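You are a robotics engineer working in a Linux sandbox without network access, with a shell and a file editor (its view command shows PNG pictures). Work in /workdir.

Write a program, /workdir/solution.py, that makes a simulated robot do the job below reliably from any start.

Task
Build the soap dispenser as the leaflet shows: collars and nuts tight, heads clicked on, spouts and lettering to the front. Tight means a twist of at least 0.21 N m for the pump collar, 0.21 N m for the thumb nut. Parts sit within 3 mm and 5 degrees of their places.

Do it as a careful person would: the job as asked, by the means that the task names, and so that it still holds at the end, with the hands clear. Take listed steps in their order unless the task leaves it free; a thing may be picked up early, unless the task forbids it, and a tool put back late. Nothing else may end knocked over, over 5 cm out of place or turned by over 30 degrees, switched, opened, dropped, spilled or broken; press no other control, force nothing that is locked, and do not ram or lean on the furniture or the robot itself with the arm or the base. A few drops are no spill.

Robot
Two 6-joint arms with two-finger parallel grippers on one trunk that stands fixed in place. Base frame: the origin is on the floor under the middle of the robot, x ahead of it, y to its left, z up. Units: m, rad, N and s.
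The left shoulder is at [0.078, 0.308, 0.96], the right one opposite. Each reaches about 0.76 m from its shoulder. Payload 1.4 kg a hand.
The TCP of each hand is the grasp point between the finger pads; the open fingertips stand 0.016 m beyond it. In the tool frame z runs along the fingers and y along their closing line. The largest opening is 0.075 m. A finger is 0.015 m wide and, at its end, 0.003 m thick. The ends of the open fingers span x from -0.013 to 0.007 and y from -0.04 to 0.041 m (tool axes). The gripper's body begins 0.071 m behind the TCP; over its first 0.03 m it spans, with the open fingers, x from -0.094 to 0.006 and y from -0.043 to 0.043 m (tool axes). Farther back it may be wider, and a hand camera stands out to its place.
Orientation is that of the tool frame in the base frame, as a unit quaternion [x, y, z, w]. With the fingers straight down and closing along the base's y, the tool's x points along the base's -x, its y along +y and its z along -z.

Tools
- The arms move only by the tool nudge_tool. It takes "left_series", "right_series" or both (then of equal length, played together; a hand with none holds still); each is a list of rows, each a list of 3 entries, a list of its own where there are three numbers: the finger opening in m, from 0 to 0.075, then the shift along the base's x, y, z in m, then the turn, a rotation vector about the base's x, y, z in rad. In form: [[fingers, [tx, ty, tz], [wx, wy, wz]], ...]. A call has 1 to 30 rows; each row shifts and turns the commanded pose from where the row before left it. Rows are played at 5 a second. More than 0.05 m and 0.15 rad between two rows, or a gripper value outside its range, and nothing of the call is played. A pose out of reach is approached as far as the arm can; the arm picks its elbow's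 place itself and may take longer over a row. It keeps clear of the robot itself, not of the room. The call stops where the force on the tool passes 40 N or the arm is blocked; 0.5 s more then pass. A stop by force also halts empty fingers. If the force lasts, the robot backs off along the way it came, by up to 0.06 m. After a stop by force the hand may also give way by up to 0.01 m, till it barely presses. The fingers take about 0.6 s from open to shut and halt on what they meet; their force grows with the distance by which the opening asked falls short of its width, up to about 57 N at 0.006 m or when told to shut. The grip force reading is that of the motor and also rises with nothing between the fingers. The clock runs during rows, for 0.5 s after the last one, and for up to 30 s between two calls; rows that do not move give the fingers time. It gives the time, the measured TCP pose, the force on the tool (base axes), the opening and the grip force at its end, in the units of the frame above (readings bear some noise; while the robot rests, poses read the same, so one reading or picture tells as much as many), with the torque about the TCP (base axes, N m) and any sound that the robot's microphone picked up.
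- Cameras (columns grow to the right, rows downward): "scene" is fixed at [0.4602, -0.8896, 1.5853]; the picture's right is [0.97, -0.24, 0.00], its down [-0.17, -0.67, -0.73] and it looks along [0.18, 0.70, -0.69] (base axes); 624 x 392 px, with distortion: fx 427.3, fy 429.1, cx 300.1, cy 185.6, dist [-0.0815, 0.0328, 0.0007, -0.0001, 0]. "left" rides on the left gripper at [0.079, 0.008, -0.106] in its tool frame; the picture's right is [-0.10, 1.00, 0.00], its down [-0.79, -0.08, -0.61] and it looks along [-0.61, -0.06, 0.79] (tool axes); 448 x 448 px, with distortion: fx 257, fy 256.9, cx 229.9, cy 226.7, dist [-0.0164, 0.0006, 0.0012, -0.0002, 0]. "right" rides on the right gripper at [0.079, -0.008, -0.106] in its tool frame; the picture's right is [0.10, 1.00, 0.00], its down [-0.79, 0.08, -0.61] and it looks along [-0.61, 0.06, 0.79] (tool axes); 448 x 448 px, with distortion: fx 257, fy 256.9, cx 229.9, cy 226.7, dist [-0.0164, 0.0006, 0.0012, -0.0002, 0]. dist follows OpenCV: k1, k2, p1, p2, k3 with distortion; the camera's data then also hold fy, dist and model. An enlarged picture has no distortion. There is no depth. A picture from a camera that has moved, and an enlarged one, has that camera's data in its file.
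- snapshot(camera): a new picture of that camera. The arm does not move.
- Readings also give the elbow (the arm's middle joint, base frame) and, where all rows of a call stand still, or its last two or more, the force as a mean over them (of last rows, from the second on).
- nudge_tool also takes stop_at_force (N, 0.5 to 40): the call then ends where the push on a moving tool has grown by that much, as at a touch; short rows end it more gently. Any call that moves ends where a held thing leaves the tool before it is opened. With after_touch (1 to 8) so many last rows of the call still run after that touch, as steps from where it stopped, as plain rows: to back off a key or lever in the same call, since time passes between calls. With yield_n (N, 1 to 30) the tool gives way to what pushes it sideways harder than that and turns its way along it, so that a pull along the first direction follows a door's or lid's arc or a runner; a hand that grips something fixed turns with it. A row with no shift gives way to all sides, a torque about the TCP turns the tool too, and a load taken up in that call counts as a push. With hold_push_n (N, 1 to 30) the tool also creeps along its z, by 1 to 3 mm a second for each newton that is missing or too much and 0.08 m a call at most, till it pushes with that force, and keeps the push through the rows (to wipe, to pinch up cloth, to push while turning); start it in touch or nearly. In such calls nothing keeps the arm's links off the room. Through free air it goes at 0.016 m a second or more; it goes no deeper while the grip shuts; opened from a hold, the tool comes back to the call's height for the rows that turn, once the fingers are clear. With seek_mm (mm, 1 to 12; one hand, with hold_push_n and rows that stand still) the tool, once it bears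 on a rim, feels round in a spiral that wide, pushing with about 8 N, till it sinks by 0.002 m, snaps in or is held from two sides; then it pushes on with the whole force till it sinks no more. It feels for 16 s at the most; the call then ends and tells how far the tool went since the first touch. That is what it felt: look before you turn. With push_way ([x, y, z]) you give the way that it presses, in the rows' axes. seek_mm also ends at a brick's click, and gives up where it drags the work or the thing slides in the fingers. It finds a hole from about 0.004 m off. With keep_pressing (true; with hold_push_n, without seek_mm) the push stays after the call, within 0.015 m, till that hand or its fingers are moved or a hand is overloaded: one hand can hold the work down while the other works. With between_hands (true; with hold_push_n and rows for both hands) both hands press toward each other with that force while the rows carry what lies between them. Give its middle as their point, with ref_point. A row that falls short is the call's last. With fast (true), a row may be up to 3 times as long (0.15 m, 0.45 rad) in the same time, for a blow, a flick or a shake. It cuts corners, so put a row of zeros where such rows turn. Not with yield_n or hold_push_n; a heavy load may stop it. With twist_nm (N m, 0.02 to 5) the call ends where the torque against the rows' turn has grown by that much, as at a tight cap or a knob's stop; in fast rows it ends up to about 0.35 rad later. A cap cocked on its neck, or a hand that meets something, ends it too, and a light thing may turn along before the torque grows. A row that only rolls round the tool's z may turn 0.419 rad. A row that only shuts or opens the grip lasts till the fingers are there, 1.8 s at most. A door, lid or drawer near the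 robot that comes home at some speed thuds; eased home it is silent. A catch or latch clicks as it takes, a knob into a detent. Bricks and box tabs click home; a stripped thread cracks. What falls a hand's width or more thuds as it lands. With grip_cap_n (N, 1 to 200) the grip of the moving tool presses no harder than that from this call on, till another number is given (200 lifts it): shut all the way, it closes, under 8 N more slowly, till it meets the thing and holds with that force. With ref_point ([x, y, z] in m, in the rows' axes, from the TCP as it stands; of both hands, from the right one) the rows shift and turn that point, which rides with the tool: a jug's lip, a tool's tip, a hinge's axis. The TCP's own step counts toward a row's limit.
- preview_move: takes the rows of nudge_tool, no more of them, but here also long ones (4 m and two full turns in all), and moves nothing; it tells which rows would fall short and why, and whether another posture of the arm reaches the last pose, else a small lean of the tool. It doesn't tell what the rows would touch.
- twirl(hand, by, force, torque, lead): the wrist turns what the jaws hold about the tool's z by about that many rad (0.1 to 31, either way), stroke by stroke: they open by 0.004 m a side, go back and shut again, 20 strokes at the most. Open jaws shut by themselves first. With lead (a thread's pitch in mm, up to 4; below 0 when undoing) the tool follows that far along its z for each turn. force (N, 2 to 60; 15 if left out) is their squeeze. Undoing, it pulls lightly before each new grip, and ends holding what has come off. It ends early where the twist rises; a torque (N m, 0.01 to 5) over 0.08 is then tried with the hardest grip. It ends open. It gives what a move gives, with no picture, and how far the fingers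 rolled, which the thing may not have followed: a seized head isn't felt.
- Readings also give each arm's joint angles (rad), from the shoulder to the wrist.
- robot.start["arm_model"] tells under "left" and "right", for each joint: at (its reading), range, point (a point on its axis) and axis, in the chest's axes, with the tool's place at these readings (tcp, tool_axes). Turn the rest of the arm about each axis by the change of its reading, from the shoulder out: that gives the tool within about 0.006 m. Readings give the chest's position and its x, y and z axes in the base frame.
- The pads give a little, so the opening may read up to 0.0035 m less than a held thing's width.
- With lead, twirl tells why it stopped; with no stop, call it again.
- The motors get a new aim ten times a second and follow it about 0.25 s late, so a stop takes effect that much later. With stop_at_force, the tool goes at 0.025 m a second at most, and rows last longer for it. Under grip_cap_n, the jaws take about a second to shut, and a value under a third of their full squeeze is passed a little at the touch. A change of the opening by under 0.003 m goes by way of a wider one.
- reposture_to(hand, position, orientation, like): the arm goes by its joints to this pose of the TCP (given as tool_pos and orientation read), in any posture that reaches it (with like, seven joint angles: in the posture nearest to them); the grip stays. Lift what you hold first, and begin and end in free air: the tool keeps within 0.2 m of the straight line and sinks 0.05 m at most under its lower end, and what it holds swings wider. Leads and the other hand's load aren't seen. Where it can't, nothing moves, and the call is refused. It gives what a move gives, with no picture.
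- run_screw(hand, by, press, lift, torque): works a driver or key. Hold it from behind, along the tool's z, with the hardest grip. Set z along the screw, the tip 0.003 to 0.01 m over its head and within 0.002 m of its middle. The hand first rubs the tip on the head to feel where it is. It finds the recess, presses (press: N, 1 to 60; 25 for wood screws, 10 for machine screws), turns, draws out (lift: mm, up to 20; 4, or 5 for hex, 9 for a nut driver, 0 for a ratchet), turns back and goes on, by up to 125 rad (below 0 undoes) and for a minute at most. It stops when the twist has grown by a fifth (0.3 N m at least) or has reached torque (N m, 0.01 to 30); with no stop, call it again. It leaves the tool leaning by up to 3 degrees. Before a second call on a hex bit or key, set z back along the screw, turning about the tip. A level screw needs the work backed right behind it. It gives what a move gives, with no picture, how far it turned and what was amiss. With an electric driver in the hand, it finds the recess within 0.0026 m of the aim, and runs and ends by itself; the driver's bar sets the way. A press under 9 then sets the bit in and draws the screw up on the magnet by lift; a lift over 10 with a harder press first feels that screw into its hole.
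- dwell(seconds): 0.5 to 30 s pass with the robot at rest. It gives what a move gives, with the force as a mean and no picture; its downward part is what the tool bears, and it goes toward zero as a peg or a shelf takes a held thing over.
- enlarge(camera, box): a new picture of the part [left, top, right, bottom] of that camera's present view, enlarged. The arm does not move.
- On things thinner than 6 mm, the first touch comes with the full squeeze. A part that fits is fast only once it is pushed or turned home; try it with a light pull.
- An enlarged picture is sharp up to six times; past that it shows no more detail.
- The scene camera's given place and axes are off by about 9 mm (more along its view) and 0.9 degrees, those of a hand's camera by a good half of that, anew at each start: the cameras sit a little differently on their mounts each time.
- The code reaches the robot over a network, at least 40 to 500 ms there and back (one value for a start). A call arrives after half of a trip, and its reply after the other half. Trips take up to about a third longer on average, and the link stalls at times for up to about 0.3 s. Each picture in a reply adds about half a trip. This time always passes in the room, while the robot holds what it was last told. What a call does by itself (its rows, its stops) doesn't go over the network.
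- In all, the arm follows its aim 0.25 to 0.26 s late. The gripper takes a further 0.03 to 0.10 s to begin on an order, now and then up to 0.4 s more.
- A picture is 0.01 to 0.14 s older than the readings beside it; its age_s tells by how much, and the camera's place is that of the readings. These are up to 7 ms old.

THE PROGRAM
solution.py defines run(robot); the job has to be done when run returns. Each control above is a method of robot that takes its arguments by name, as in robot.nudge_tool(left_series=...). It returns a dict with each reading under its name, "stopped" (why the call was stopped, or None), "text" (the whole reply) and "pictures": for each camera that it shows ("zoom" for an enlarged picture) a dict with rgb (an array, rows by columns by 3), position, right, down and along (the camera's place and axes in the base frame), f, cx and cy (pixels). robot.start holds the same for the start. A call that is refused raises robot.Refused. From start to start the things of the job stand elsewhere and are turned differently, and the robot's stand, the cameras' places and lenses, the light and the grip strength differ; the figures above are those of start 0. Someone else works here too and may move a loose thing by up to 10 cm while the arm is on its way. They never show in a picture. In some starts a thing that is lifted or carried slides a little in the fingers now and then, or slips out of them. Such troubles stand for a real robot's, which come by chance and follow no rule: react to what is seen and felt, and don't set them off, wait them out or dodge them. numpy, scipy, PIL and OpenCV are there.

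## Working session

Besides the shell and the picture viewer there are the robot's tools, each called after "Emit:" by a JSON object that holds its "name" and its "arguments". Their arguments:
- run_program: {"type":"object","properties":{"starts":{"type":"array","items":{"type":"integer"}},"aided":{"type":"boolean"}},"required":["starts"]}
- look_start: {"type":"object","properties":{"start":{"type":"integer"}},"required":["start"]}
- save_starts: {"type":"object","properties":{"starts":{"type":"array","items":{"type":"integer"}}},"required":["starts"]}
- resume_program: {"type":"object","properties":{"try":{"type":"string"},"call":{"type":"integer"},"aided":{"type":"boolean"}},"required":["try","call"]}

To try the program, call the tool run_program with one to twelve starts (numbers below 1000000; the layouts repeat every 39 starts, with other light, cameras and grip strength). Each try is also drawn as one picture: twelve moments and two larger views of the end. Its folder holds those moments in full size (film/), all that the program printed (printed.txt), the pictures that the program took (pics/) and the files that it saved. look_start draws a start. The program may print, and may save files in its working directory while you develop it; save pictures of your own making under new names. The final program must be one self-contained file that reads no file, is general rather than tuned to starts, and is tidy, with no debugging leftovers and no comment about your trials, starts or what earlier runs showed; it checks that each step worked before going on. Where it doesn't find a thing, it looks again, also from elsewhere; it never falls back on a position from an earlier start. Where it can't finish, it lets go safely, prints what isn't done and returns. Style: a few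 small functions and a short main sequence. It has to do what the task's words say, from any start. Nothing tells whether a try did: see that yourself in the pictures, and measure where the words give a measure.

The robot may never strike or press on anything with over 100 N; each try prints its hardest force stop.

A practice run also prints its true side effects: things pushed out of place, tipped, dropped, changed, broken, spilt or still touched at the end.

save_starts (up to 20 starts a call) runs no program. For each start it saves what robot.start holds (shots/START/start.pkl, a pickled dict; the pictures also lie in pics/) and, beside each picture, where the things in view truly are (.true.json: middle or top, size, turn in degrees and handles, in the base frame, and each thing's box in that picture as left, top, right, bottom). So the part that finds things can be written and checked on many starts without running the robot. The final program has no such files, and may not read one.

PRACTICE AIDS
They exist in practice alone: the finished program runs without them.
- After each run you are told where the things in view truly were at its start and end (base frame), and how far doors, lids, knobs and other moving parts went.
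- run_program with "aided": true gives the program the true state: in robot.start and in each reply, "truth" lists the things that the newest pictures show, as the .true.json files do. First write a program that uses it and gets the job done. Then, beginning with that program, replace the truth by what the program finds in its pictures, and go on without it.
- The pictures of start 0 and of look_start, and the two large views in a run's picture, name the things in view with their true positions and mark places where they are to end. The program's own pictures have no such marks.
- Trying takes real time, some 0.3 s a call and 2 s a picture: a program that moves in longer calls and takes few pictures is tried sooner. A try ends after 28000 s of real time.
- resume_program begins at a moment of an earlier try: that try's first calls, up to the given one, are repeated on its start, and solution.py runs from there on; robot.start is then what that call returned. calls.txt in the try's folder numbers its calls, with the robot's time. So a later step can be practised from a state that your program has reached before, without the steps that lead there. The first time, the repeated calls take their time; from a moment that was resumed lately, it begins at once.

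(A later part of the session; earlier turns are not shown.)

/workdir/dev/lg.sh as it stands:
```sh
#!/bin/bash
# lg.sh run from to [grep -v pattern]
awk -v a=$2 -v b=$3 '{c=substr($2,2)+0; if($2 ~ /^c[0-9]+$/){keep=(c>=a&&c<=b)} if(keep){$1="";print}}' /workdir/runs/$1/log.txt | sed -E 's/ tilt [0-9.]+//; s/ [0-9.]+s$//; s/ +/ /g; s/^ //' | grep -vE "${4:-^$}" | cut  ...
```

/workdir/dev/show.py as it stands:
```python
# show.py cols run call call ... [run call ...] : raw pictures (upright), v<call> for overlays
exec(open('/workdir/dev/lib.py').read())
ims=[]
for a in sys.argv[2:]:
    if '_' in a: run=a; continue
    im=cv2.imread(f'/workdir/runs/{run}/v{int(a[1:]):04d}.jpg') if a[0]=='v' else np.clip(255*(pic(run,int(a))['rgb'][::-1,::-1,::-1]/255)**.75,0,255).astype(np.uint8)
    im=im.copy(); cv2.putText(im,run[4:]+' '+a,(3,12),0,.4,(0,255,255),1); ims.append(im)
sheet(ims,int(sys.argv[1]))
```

```bash
cd /workdir; bash dev/lg.sh 015_start7 84 125 'fit' 150; bash dev/lg.sh 015_start7 545 590 '^$' 150; python3 dev/show.py 4 015_start7 $(ls runs/015_start7/v0*.jpg | tail -8 | sed -E 's/.*v0*([0-9]+).jpg/v\1/')
```

```text
c94 trim 6 (-1.09 -0.93 -2.97 | -0.87 0.83 -1.18) -> (0.44 -0.57 1.76 | -0.46 0.43 -1.04)
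c95 grip 0.0 -> 42.5 60N
c97 enter left
c99 post_observer left
c102 SEAT orange plate True (-2.4 -0.5 27.1 | 0.1 -0.9 -1.0) sd [0.9 0.3 0.7]
c105 SEAT orange plate True (1.8 2.0 15.6 | -0.1 0.2 0.1) sd [0.3 0.2 0.2]
c107 trim 2 (-0.83 -3.13 -0.55 | -0.39 -0.55 -0.06) -> (-0.22 -0.12 -1.31 | 0.39 -0.81 0.20)
c108 SEAT orange plate True (1.7 -1.6 15.6 | -1.0 0.3 -0.2) sd [0.4 0.2 0.3]
c108 trim 0 (-0.35 0.37 -0.56 | 0.51 -0.78 0.21)
c115 sink 9.6 4 True 7 moved (-1.83 2.20 -11.85 | 0.69 0.62 -0.00) F [-2.6 2.1 2.5]
c115 push_home left
c121 sink 4.3 2 False 5 moved (1.42 1.53 -0.65 | -0.03 0.11 0.11) F [-2.2 1.7 7.7]
c123 SEAT orange plate True (1.1 0.5 -0.8 | -0.4 0.7 -0.2) sd [0.9 0.2 0.5]
c123 let_go left
c125 grip 56.5 -> 56.8 0N
c546 fit r collar 1 OK sc 0.53 tint 1.00 n 306 sur 0.1 moved (0.04 0.00 -0.04 | -0.13 0.06 0.02) truth [-3.4 -5.9 2.4]
c546 post_observer right
c548 fit l bracket OK sc 0.38 tint 0.96 n 527 sur 6.8 moved (-1.94 -0.65 -0.88 | 0.31 -0.14 -0.49) truth [-3.8 -5.5 1.1]
c548 fit l green refill OK sc 0.37 tint 1.00 n 87 sur 4.5 moved (0.34 -0.06 -0.61 | -0.11 0.01 0.05) truth [-3.8 -5.7 0. ]
c548 fit l insert 1 OK sc 0.26 tint 1.00 n 64 sur 0.5 moved (0.02 -0.08 -0.15 | 0.04 -0.11 -0.00) truth [-2.8 -6. 0.1]
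c548 fit l collar 1 BAD none moved (0.00 0.00 0.00 | 0.00 0.00 0.00) truth [-3.2 -6.1 2.3]
c549 fit r bracket OK sc 0.45 tint 1.00 n 378 sur 1.8 moved (-0.13 1.03 0.68 | 0.22 -0.01 -0.14) truth [-3.5 -5.9 1.1]
c549 fit r green refill OK sc 0.32 tint 1.00 n 76 sur 1.7 moved (0.18 -0.31 -0.02 | -0.00 0.04 0.08) truth [-3.7 -6. 0. ]
c549 fit r insert 1 OK sc 0.31 tint 1.00 n 81 sur 0.3 moved (0.01 -0.01 -0.14 | 0.06 0.01 0.00) truth [-2.6 -6.4 0. ]
c549 fit r collar 1 OK sc 0.44 tint 1.00 n 75 sur 0.6 moved (0.14 0.12 -0.13 | -0.09 0.07 -0.00) truth [-3.3 -5.8 1.8]
c549 SEAT collar 1 True (-3.6 1.7 53.3 | -0.8 0.3 0.4) sd [0.8 0.8 0.6]
c552 trim 3 (3.30 -2.08 -6.29 | 0.77 -0.44 -0.43) -> (0.90 -1.26 -2.02 | 1.04 0.15 -0.02)
c554 fit l green refill OK sc 0.43 tint 1.00 n 144 sur 4.1 moved (0.01 0.26 -0.32 | 0.02 0.02 -0.08) truth [-2.5 -6. -0. ]
c554 fit l insert 1 BAD none moved (0.00 0.00 0.00 | 0.00 0.00 0.00) truth [-1.5 -5.4 -1. ]
c554 fit l collar 1 OK sc 0.42 tint 1.00 n 29 sur 0.7 moved (-0.23 0.21 -0.79 | -0.06 0.06 0.05) truth [-1.9 -6.1 0.6]
c555 fit r green refill OK sc 0.40 tint 1.00 n 140 sur 2.4 moved (0.03 0.15 -0.03 | -0.04 -0.02 0.16) truth [-2.5 -6.1 -0. ]
c555 fit r insert 1 OK sc 0.26 tint 1.00 n 29 sur 3.3 moved (-0.23 -0.21 0.57 | 0.01 0.00 -0.02) truth [-1.5 -5.6 -0.7]
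c555 fit r collar 1 OK sc 0.44 tint 1.00 n 166 sur 0.2 moved (-0.00 -0.02 0.00 | 0.03 -0.03 -0.00) truth [-1.9 -6.1 0.8]
c555 SEAT collar 1 True (-1.8 -0.3 15.3 | -0.8 0.0 0.0) sd [0.3 0.3 0.2]
c561 trim 6 (1.85 0.12 3.69 | 0.80 -0.16 -0.02) -> (1.01 -0.76 3.52 | 0.75 0.18 0.03)
c562 fit r green refill OK sc 0.41 tint 1.00 n 144 sur 8.8 moved (-1.26 0.52 -0.43 | -0.06 0.09 0.22) truth [-4.1 -5.7 -0.1]
c562 fit r insert 1 OK sc 0.29 tint 1.00 n 27 sur 0.7 moved (-0.07 -0.07 0.20 | 0.01 0.00 0.00) truth [-3.1 -5.2 0.3]
c562 fit r collar 1 OK sc 0.44 tint 1.00 n 166 sur 0.1 moved (-0.01 -0.01 0.01 | -0.01 0.01 -0.01) truth [-2.6 -5. 0.6]
c562 SEAT collar 1 True (0.1 0.6 16.2 | -0.6 -0.5 -0.3) sd [0.3 0.4 0.3]
c568 trim 6 (-0.01 -0.50 2.83 | 0.79 0.28 0.26) -> (-0.27 -0.68 3.02 | 0.87 0.63 0.31)
c569 fit r green refill OK sc 0.40 tint 1.00 n 148 sur 6.8 moved (-1.06 0.75 -0.27 | -0.04 0.06 0.17) truth [-4.6 -5.1 -0.2]
c569 fit r insert 1 OK sc 0.26 tint 1.00 n 25 sur 4.6 moved (-0.16 -0.16 0.33 | 0.12 0.10 -0.00) truth [-4.5 -5. 0.4]
c569 fit r collar 1 OK sc 0.47 tint 1.00 n 164 sur 0.1 moved (-0.00 -0.00 0.01 | 0.01 -0.00 -0.01) truth [-3.3 -5.1 0. ]
c569 SEAT collar 1 True (0.9 0.3 16.7 | -0.8 -0.8 -0.5) sd [0.4 0.4 0.3]
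c575 trim 6 (-0.80 0.03 2.34 | 1.05 0.60 0.48) -> (-0.08 -0.09 2.51 | 1.02 0.49 0.38)
c576 fit l green refill OK sc 0.43 tint 1.00 n 149 sur 4.7 moved (1.42 0.23 0.16 | 0.01 -0.04 -0.23) truth [-3.6 -5.6 -0.1]
c576 fit l insert 1 BAD none moved (0.00 0.00 0.00 | 0.00 0.00 0.00) truth [-3.6 -5. 0.4]
c576 fit l collar 1 OK sc 0.52 tint 1.00 n 25 sur 1.2 moved (0.13 -0.11 0.40 | 0.05 -0.04 -0.03) truth [-3.6 -5.2 1.2]
c577 fit r green refill OK sc 0.40 tint 1.00 n 148 sur 3.8 moved (-0.27 0.43 0.05 | -0.00 0.00 0.13) truth [-3.8 -5.1 -0.2]
c577 fit r insert 1 OK sc 0.27 tint 1.00 n 25 sur 2.8 moved (-0.04 -0.04 0.23 | 0.07 0.06 -0.00) truth [-3.7 -4.8 0.5]
c577 fit r collar 1 OK sc 0.43 tint 1.00 n 166 sur 0.1 moved (-0.01 -0.01 0.00 | 0.00 0.00 -0.02) truth [-3.5 -5.4 1.2]
c577 SEAT collar 1 True (-0.1 -0.5 16.8 | -0.9 -0.9 -0.4) sd [0.2 0.2 0.2]
c577 trim 0 (0.35 0.64 2.18 | 1.13 0.62 0.38)
c585 sink 3.8 4 True 8 moved (-0.95 1.62 -6.43 | 0.04 0.38 0.13) F [-1.8 -3.8 5.4]
c585 CHECKPOINT collar on
c585 CHECKPOINT end
```

View /workdir/dev/v.png

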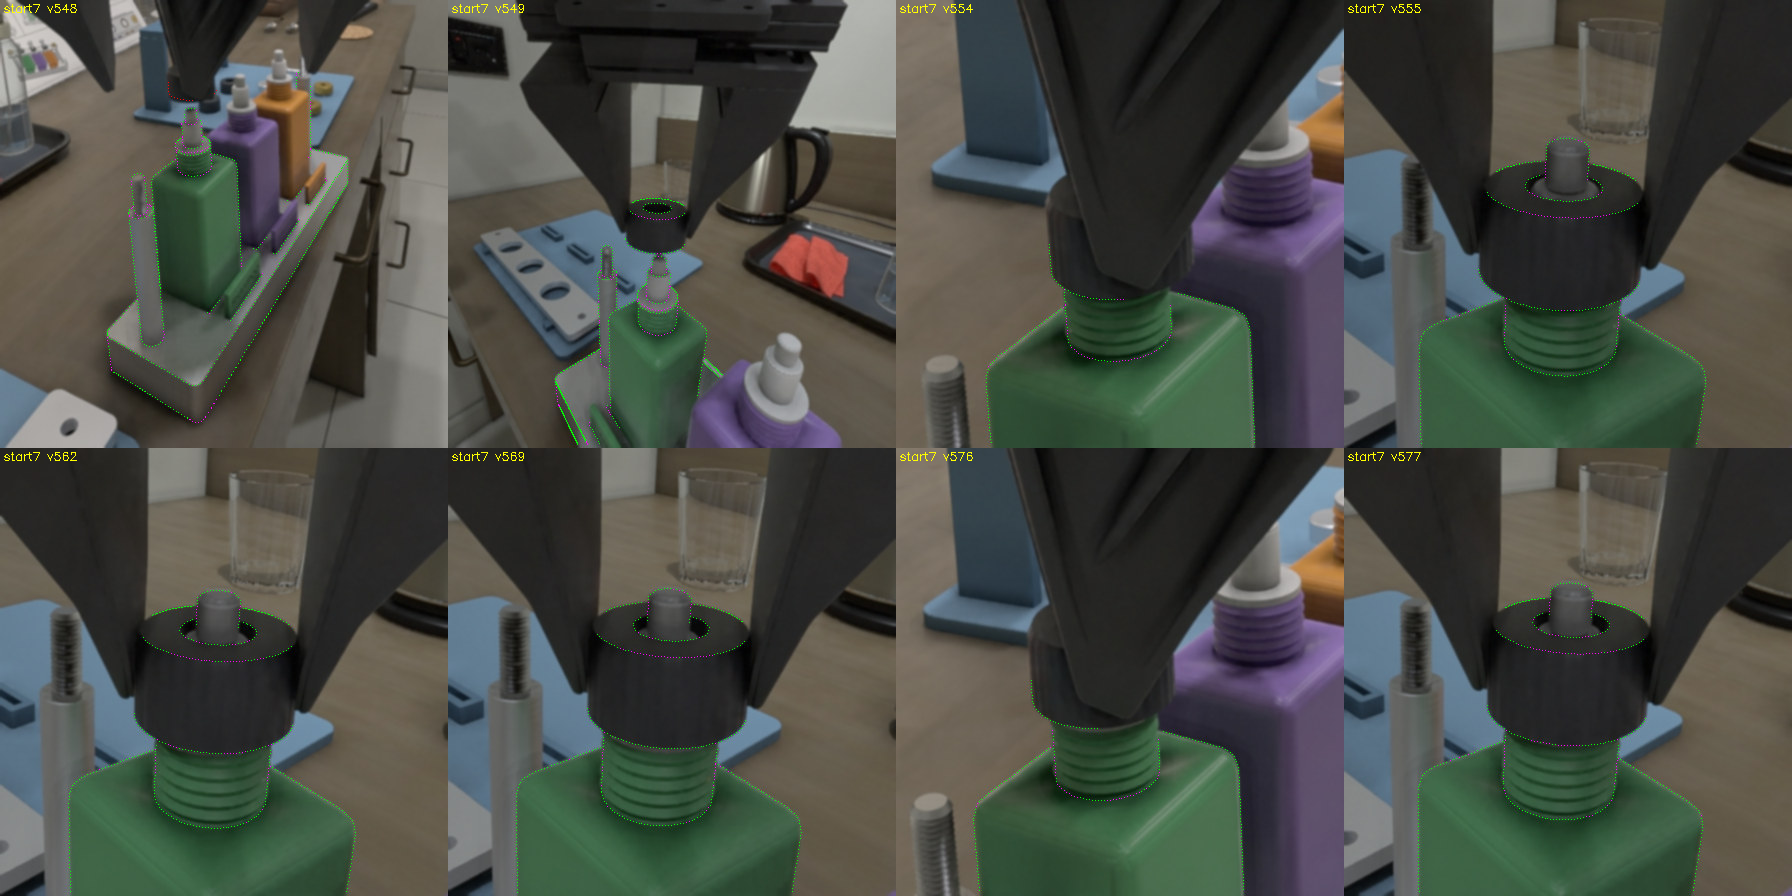

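```bash
cd /workdir && wc -l src/*.py dev/*.py && cat src/a_geom.py src/b_shape.py
```

```text
   163 src/a_geom.py
   258 src/b_shape.py
   280 src/c_see.py
   274 src/d_arm.py
   141 src/e_cell.py
   209 src/f_move.py
    81 src/g_plan.py
   185 src/h_hand.py
    33 dev/base0.py
     7 dev/build.py
    25 dev/bun.py
    28 dev/cal.py
    51 dev/cal2.py
     6 dev/dump.py
    22 dev/e1.py
    11 dev/e2.py
    33 dev/e3.py
    21 dev/e4.py
    30 dev/e5.py
    28 dev/e6.py
    51 dev/e7.py
     6 dev/ed.py
    21 dev/fing.py
    80 dev/kin.py
    33 dev/kin0.py
    23 dev/leaf.py
    57 dev/lib.py
     5 dev/m1.py
    29 dev/m2.py
    15 dev/m3.py
    50 dev/met1.py
    20 dev/met10.py
    18 dev/met2.py
    29 dev/met3.py
    35 dev/met4.py
    15 dev/met5.py
    21 dev/met6.py
    17 dev/met7.py
    21 dev/met8.py
    11 dev/met9.py
    79 dev/mock.py
    11 dev/mont.py
     8 dev/shapes.py
     8 dev/show.py
     6 dev/t.py
    11 dev/t2.py
    12 dev/top.py
    15 dev/tr.py
   147 dev/vis.py
    95 dev/wrap.py
  2835 total
"""Builds the soap dispenser with two soft, loosely calibrated arms.

The hand cameras fit edge models of the parts.  One Kalman filter turns these fits into the places of
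all things and the errors of the arms, so each part is steered home by what is seen next to it.
Every part has its origin under its middle, z up and its front towards -x.
"""
import collections
import copy
import functools
import itertools

import cv2
import numpy as np
from scipy.spatial import ConvexHull
from scipy.spatial.transform import Rotation

MM = 1e-3
DEG = np.pi / 180
X, Y, Z = range(3)
UP = np.array([0., 0., 1.])
TABLE, MAT = .75, .008


class Trouble(Exception):
    """A step did not work out."""


class Lost(Trouble):
    """A thing is not where it was believed to be."""

    def __init__(self, thing):
        super().__init__(f'lost sight of the {thing.name}')
        self.thing = thing


# ---------------------------------------------------------------- geometry

def shift(*p):
    T = np.eye(4)
    T[:3, 3] = p[0] if len(p) == 1 else p
    return T


def turn(axis, angle):
    T = np.eye(4)
    i, j = (axis + 1) % 3, (axis + 2) % 3
    T[i, i] = T[j, j] = np.cos(angle)
    T[j, i] = np.sin(angle)
    T[i, j] = -T[j, i]
    return T


def inv(T):
    out = np.eye(4)
    out[:3, :3] = T[:3, :3].T
    out[:3, 3] = -T[:3, 3] @ T[:3, :3]
    return out


def apply(T, points):
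    return np.asarray(points) @ T[:3, :3].T + T[:3, 3]


def unit(v):
    return v / (np.linalg.norm(v, axis=-1, keepdims=True) + 1e-12)


def exp6(d):
    T = shift(d[:3])
    T[:3, :3] = Rotation.from_rotvec(d[3:]).as_matrix()
    return T


def log6(T):
    return np.r_[T[:3, 3], Rotation.from_matrix(T[:3, :3]).as_rotvec()]


def adjoint(T):
    R, (x, y, z) = T[:3, :3], T[:3, 3]
    return np.block([[R, np.array([[0, -z, y], [z, 0, -x], [-y, x, 0]]) @ R], [0 * R, R]])


def gap(A, B):
    """The shift of the origin and the turn that take pose A to pose B, in the outer axes."""
    return np.r_[B[:3, 3] - A[:3, 3], Rotation.from_matrix(B[:3, :3] @ A[:3, :3].T).as_rotvec()]


def nudged(T, d):
    """The pose that lies the gap d from T."""
    out = exp6(d) @ T
    out[:3, 3] = T[:3, 3] + d[:3]
    return out


def between(A, B, share):
    return nudged(A, share * gap(A, B))


def heading(T):
    return np.arctan2(T[1, 0], T[0, 0])


def wrap(angle):
    return (angle + np.pi) % (2 * np.pi) - np.pi


def doubt(level, height=0., tilt=0., yaw=0.):
    """Standard deviations of a pose, given in mm and degrees."""
    return np.array([level * MM, level * MM, height * MM, tilt * DEG, tilt * DEG, yaw * DEG]) + 1e-5


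def hand_at(point, yaw, pitch):
    """A tool pose: fingers down, then swung forward by pitch, with forward lying along yaw."""
    return shift(point) @ turn(Z, yaw) @ turn(Y, np.pi - pitch)


# ---------------------------------------------------------------- arm kinematics

SHOULDER, UPPER, FORE, RISE, WRIST, CRANK, FINGER = .02, .264, .245, .06, .074, .044, .1663
AXES = Z, Y, Y, Y, X, Z
LINKS = np.eye(4), shift(SHOULDER, 0, 0), shift(0, 0, UPPER), shift(FORE, 0, RISE), shift(0, 0, -WRIST), np.eye(4)
FLANGE = shift(-CRANK, 0, -FINGER) @ turn(Y, np.pi)
MASSES = np.array([0, 1.3, 1, .45, .35, .75])
CENTROIDS = np.array([[0, 0, 0, 1], [0, 0, .13, 1], [.125, 0, .05, 1], [0, 0, -.05, 1], [0, 0, -.01, 1], [0, 0, -.08, 1]])
STRAIGHT = -np.arctan2(FORE, RISE)
LOWEST = np.array([-2.5, -.7, STRAIGHT + .15, -3.07, -1.5, -2.02])
HIGHEST = np.array([2.5, 2.02, 1.45, -.07, 1.5, 2.02])


def joint_frames(base, q):
    """The frames of the six joints, followed by that of the tool."""
    frames = [shift(base)]
    for link, axis, angle in zip(LINKS, AXES, q):
        frames.append(frames[-1] @ link @ turn(axis, angle))
    return np.array(frames[1:] + [frames[-1] @ FLANGE])


def joint_twists(frames, about):
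    """How each joint (column) moves the point about and turns the tool."""
    axes = frames[range(6), :3, AXES]
    return np.c_[np.cross(axes, about - frames[:6, :3, 3]), axes].T


def gravity_torques(frames):
    lift = [joint_twists(frames, (frame @ centroid)[:3])[Z] for frame, centroid in zip(frames, CENTROIDS)]
    return -9.8 * MASSES @ np.tril(lift)


def solve_joints(base, T):
    """Elbow-up joint angles for one or many tool poses; a pose out of reach gets a straight elbow."""
    x, y, z = np.moveaxis((T @ [-CRANK, 0, -FINGER, 1])[..., :3] - base, -1, 0)
    swing = np.arctan2(y, x)
    c, s = np.cos(swing)[..., None], np.sin(swing)[..., None]
    R = T[..., :3, :3] * [-1, 1, -1]
    ahead, aside = c * R[..., 0, :] + s * R[..., 1, :], c * R[..., 1, :] - s * R[..., 0, :]
    lean = np.arctan2(ahead[..., 2], R[..., 2, 2])
    r, h = np.hypot(x, y) - SHOULDER + WRIST * np.sin(lean), z + WRIST * np.cos(lean)
    fore = np.hypot(FORE, RISE)
    bend = np.arccos(np.clip((r * r + h * h - UPPER ** 2 - fore ** 2) / (2 * UPPER * fore), -1, 1))
    upper = np.arctan2(r, h) - np.arctan2(fore * np.sin(bend), UPPER + fore * np.cos(bend))
    elbow = bend + STRAIGHT
    return np.stack([swing, upper, elbow, lean - upper - elbow, -np.arcsin(np.clip(aside[..., 2], -1, 1)),
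                     np.arctan2(aside[..., 0], aside[..., 1])], -1)


# ---------------------------------------------------------------- models of things (given in mm)

def circle(radius, z, x=0., y=0., count=40):
    t = np.linspace(0, 2 * np.pi, count, endpoint=False)
    return np.c_[x + radius * np.cos(t), y + radius * np.sin(t), np.full(count, z)]


def oblong(xs, ys, z, radius=0.):
    corners = np.array([[xs[1], ys[1]], [xs[0], ys[1]], [xs[0], ys[0]], [xs[1], ys[0]]])
    centres = corners - radius * np.array([[1, 1], [-1, 1], [-1, -1], [1, -1]])
    t = (np.arange(4)[:, None] + np.linspace(0, 1, 5 if radius else 1)) * np.pi / 2
    flat = (centres[:, None] + radius * np.stack([np.cos(t), np.sin(t)], 2)).reshape(-1, 2)
    return np.c_[flat, np.full(len(flat), z)]


def about(middle, half):
    return middle - half, middle + half


class Shape:
    """Convex solids, whose outlines show as edges, and creases drawn on them."""

    def __init__(self, colour=None, turns=1):
        self.colour, self.turns = colour, [turn(Z, 2 * np.pi * k / turns) for k in range(turns)]
        self.points, self.creases, self.solids = np.zeros((0, 3)), np.zeros((0, 2), int), []
        self.blocks, self.cloud, self.core = np.zeros((0, 7)), np.zeros((0, 3)), np.zeros((0, 3))
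        self.rests, self.grips = [np.eye(4)], []

    def add(self, points):
        self.points = np.r_[self.points, np.asarray(points) * MM]
        return np.arange(len(self.points) - len(points), len(self.points))

    def crease(self, points, closed=True):
        ids = self.add(points)
        self.creases = np.r_[self.creases, np.c_[ids, np.roll(ids, -1)][:len(ids) if closed else -1]]
        return self

    def solid(self, *parts, rounding=0., outlined=True):
        """Adds the hull of these points, a rounded block around it, and points all over and well inside it."""
        ids = self.add(np.concatenate(parts))
        planes = np.unique(ConvexHull(self.points[ids]).equations.round(6), axis=0)
        self.solids.append((ids, planes, outlined))
        low, high = self.points[ids].min(0), self.points[ids].max(0)
        self.blocks = np.r_[self.blocks, [[*(low + high) / 2, *(high - low) / 2, rounding * MM]]]
        grid = np.array(list(itertools.product(*(np.linspace(a, b, min(int((b - a) / .014) + 3, 21))
                                                 for a, b in zip(low, high)))))
        grid = grid[(grid @ planes[:, :3].T + planes[:, 3]).max(1) < 2 * MM]
        self.cloud = np.r_[self.cloud, grid]
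        some = np.random.default_rng(0).choice(grid, int(2.5 * len(grid) ** .45))
        self.core = np.r_[self.core, some + np.clip((low + high) / 2 - some, -.005, .005) * .6]
        return self

    def box(self, xs, ys, zs, radius=0.):
        low, high = (oblong(xs, ys, z, radius) for z in zs)
        if not radius:
            for edge in zip(low, high):
                self.crease(edge, closed=False)
        return self.solid(low, high, rounding=radius).crease(high).crease(low)

    def lathe(self, *profile, x=0., y=0., rims=()):
        """A convex turned solid through (radius, z) points; rims lists the points that show as creases."""
        for i in rims:
            self.crease(circle(*profile[i], x, y))
        return self.solid(*(circle(*point, x, y) for point in profile), rounding=max(profile)[0])

    def pipe(self, start, end, radius):
        ring = circle(radius, 0, count=16)
        ring = ring[:, :1] * [0, 1, 0] + ring[:, 1:2] * np.cross(unit(np.subtract(end, start)), [0, 1, 0])
        return self.solid(start + ring, end + ring)

    def middle(self):
        return (self.points.min(0) + self.points.max(0)) / 2

    def resting(self, *leans):
        """Sets the ways to rest on a floor, each as a turn about the thing's own z and a tilt, in degrees."""
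        self.rests = []
        for spin, tilt in leans:
            T = turn(Y, tilt * DEG) @ turn(Z, spin * DEG) @ shift(-self.middle())
            self.rests.append(shift(0, 0, -apply(T, self.points)[:, Z].min()) @ T)
        return self

    def held(self, point, width, yaws, pitches, cost=0.):
        """Adds grips that pinch the thing about this point."""
        for yaw, pitch in itertools.product(yaws, pitches):
            tool = hand_at(np.array(point) * MM, yaw * DEG, pitch * DEG) @ shift(-PINCH)
            balls = hand_balls(width * MM + .006)
            if (self.distance(apply(tool, balls[:, :3])) > balls[:, 3]).all():
                self.grips.append(Grip(tool, width * MM, cost))
        return self

    def distance(self, points):
        centres, halves, rounding = self.blocks[:, :3], self.blocks[:, 3:6], self.blocks[:, 6]
        outside = lambda a, b: np.hypot(np.maximum(a, 0), np.maximum(b, 0)) + np.minimum(np.maximum(a, b), 0)
        x, y, z = np.moveaxis(abs(points[..., None, :] - centres) - halves, -1, 0)
        return outside(outside(x + rounding, y + rounding) - rounding, z).min(-1)

    def hides(self, points, eye, grow):
        """Which of these points cannot be seen from the eye when the solids are grown."""
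        hidden, rays = np.zeros(len(points), bool), unit(points - eye)
        middles, radii = self.blocks[:, :3] - eye, np.linalg.norm(self.blocks[:, 3:6], axis=1) + .003
        grazed = (middles ** 2).sum(1) - (rays @ middles.T) ** 2 < radii ** 2
        for k in np.flatnonzero(grazed.any(0)):
            near, planes = grazed[:, k], self.solids[k][1]
            at_point = points[near] @ planes[:, :3].T + planes[:, 3] - grow
            at_eye = planes[:, :3] @ eye + planes[:, 3] - grow
            crossing = at_point / (at_point - at_eye + 1e-12)
            enters = np.where(at_point > 0, np.where(at_eye > 0, 2, crossing), 0).max(1)
            leaves = np.where((at_eye > 0) & (at_point <= 0), crossing, 1).min(1)
            hidden[near] |= enters < leaves
        return hidden


# ---------------------------------------------------------------- the hand

Grip = collections.namedtuple('Grip', 'tool width cost')
WIDEST = .075
PINCH = np.array([-1, 0, 9]) * MM     # the spot on the pads that meets a part
FINGER_EDGE = np.array([(-59.7, 2.9, -47), (-17.2, .1, .1), (-4.2, 0, 14.2), (6, .1, 14.9), (6.4, 2.8, 16),
                        (6.6, 7.8, -12.6), (6.6, 15.8, -31.9)])
FINGER_BALLS = np.array([(5, 14.5, 1.5), (-3, 13, 1.5), (4.5, 6, 2), (-9, 6, 2), (4, -3, 2.5), (-6, -3, 2.5),
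                         (-17, -3, 2), (3, -13, 4), (-11, -13, 4), (-26, -13, 3), (0, -30, 6), (-18, -30, 6),
                         (-40, -30, 5), (-3, -52, 9), (-28, -52, 9), (-56, -52, 9)])
BODY_BALLS = np.array([(x, y, -93, 23) for x in (-72, -44, -16) for y in (-21, 21)] + [
    (-44, 0, -130, 36), (-44, 0, -170, 40), (20, 0, -125, 12), (55, 0, -120, 12), (86, 0, -114, 24)])


@functools.lru_cache(None)
def hand_shape(opening):
    """The hand as its camera sees it, at an opening in mm."""
    shape = Shape()
    tip = [(-4.2, 0, 14.2), (6.4, 0, 16), (6.4, 2.8, 16), (-17.2, 0, 0)]
    neck = [(6.6, 0, -12.6), (6.6, 7.8, -12.6), (-28.6, 0, -12.6)]
    root = [(6.6, 0, -56), (6.6, 27, -56), (-68, 2, -56), (-68, 20, -56)]
    for side in 1, -1:
        edge, *rings = ((np.array(ring) + [0, opening / 2, 0]) * [1, side, 1] for ring in (FINGER_EDGE, tip, neck, root))
        shape.crease(edge, closed=False).solid(*rings[:2], outlined=False).solid(*rings[1:], outlined=False)
    return shape.solid(*(oblong((-94, 10), (-70, 70), z) for z in (-60, -75)), outlined=False)


@functools.lru_cache(None)
def limb_shapes(margin):
    """Boxes around the forearm and around the hand's body, grown by a margin in mm."""
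    def boxes(*spans):
        shape = Shape()
        for span in spans:
            shape.box(*(np.array(span) + [-margin, margin]))
        return shape
    return (boxes([(-40, 285), (-45, 45), (-40, 100)]),
            boxes([(-95, 10), (-46, 46), (-115, margin / 2 - 71)], [(-85, 0), (-42, 42), (-270, -115)],
                  [(0, 112), (-30, 30), (-145, -90)]))


def hand_balls(opening):
    """Spheres (x, y, z, radius) that fill the hand."""
    x, z, radius = FINGER_BALLS.T * MM
    return np.concatenate([np.c_[x, side * (opening / 2 + radius), z, radius] for side in (1, -1)] + [BODY_BALLS * MM])


# ---------------------------------------------------------------- the kit

AROUND, SQUARE, STEEP = range(0, 360, 15), range(0, 360, 90), (8, 15, 22, 30, 38, 46)
ROWS = {'green': 68, 'purple': 0, 'orange': -68}
POSTS = 124, -124


def bracket_shape():
    shape = Shape('grey').box((-43, 28), (-138, 138), (0, 26), 5).box((28, 30.9), (-100, 100), (0, 74.3))
    for y in ROWS.values():
        shape.crease(oblong(about(0, 21.7), about(y, 24.8), 26)).crease(oblong(about(-34, 2.65), about(y, 22.9), 26))
    for y in POSTS:
        shape.lathe((7, 26), (7, 113.8), y=y, rims=[1]).lathe((3.8, 113.8), (3.8, 135.3), (3.1, 136), y=y)
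        shape.crease(circle(3.5, 28, 59.7, np.sign(y) * 34, 16)[:, ::-1])
        shape.held((0, y, 80), 14, AROUND, (10, 20, 30, 40, 50, 60), .5)
    return shape.held((29.4, 0, 56), 3, (90, 270), (8, 15))


def plate_shape(colour):
    shape = Shape(colour).box((-1.95, 1.95), (-21.9, 21.9), (0, 29.9)).resting((0, 90), (180, 90))
    return shape.held((0, 0, 24), 44, (0,), STEEP).held((0, 0, 24), 4, (90, 270), STEEP, .7)


def refill_shape(colour):
    rings = [oblong(about(0, 16.1 + 5 * np.sin(t)), about(0, 19.1 + 5 * np.sin(t)), z, 5 * np.sin(t) + .01)
             for t in np.linspace(0, np.pi / 2, 4) for z in (5 - 5 * np.cos(t), 104 + 5 * np.cos(t))]
    shape = Shape(colour, 2).solid(*rings, rounding=5).lathe((11.4, 109), (11.4, 123), (10.9, 124))
    shape.crease(circle(8.5, 124)).resting((0, 0), (0, 90), (90, 90))
    for z, cost in (88, 0), (62, .2), (30, .8):
        shape.held((0, 0, z), 48, (0, 180), range(-180, 180, 12), cost)
        shape.held((0, 0, z), 42, (90, 270), range(-180, 180, 12), cost)
    return shape.held((0, 0, 119), 23, AROUND, (20, 35, 50, 62), 1)


def insert_shape():
    shape = Shape('grey', 24).lathe((2.55, 0), (2.55, 73)).lathe((2.55, 73), (7.5, 83), (7.5, 113))
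    shape.lathe((11.6, 113), (11.6, 115), rims=[1]).lathe((6.45, 115), (6.45, 129.8), (5.5, 130.8))
    shape.lathe((3.95, 130.8), (3.95, 138.2), (3.2, 139)).resting((0, 85.4))
    return shape.held((0, 0, 125), 13, AROUND, (22, 30, 38, 46, 54))


def collar_shape():
    shape = Shape('black', 24).lathe((15.5, 0), (15.5, 14.2), (14.5, 17), rims=[2]).crease(circle(7.15, 17))
    return shape.held((0, 0, 11), 31, AROUND, STEEP)


def with_bar(shape, z):
    shape.box((-23, 23), (-138, 138), (z, z + 8), 6)
    for radius, ys in (17.1, ROWS.values()), (4.55, POSTS):
        for y in ys:
            shape.crease(circle(radius, z + 8, y=y))
    return shape


def bar_shape():
    return with_bar(Shape('grey', 2), 0).held((0, 0, 6), 46, (90, 270), STEEP)


def nut_shape():
    shape = Shape('gold', 24).lathe((13, 0), (14, 4), (14, 10), (13, 14.2), rims=[3]).crease(circle(4.4, 14.2))
    return shape.held((0, 0, 10.5), 28, AROUND, STEEP)


def head_shape():
    shape = Shape('grey').lathe((12, 9.6), (12, 19.1), (11, 20.2), rims=[1, 2]).lathe((6.4, 0), (6.4, 9.6))
    shape.pipe((-11, 0, 15.8), (-30, 0, 15.8), 3.8).pipe((-30, 0, 15.8), (-36, 0, 11), 3.8)
    return shape.held((0, 0, 15), 24, range(-60, 61, 15), STEEP)


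def left_mat_shape(stocked=False):
    shape = Shape('blue').box((-35, 204), (-142.4, 142.4), (-8, 0), 10)
    blue = shape.core[shape.core[:, X] > .04]
    for y in 100, -100:
        shape.box((-29.8, 29.8), about(y, 5), (0, 8))
    for y in 90, 0, -90:
        shape.box(about(75, 7.7), about(y, 27.7), (0, 10.5), 2)
        if stocked:
            shape.box(about(75, 1.95), about(y, 21.9), (0, 29.9))
    if stocked:
        with_bar(shape, 8)
    shape.core = blue
    return shape


def right_mat_shape():
    shape = Shape('blue').box((-230, 29.7), (-120, 120), (-7.3, 0), 10).box((-20, 20), (-100, 100), (106.8, 116.2), 4)
    for y in 96.2, -96.2:
        shape.box((-19.3, 19.3), about(y, 3.8), (0, 106.8))
    return shape


def room_shape():
    """The table, its cluttered back and the wall, as they lie around the right mat."""
    shape = Shape()
    for xs, ys, zs in (((-280, 600), (-900, 1030), (-200, -8)), ((55, 600), (-900, 460), (-8, 230)),
                       ((172, 600), (460, 1030), (-8, 230)), ((-900, 600), (1030, 1100), (-200, 700))):
        shape.box(xs, ys, zs)
    return shape
```

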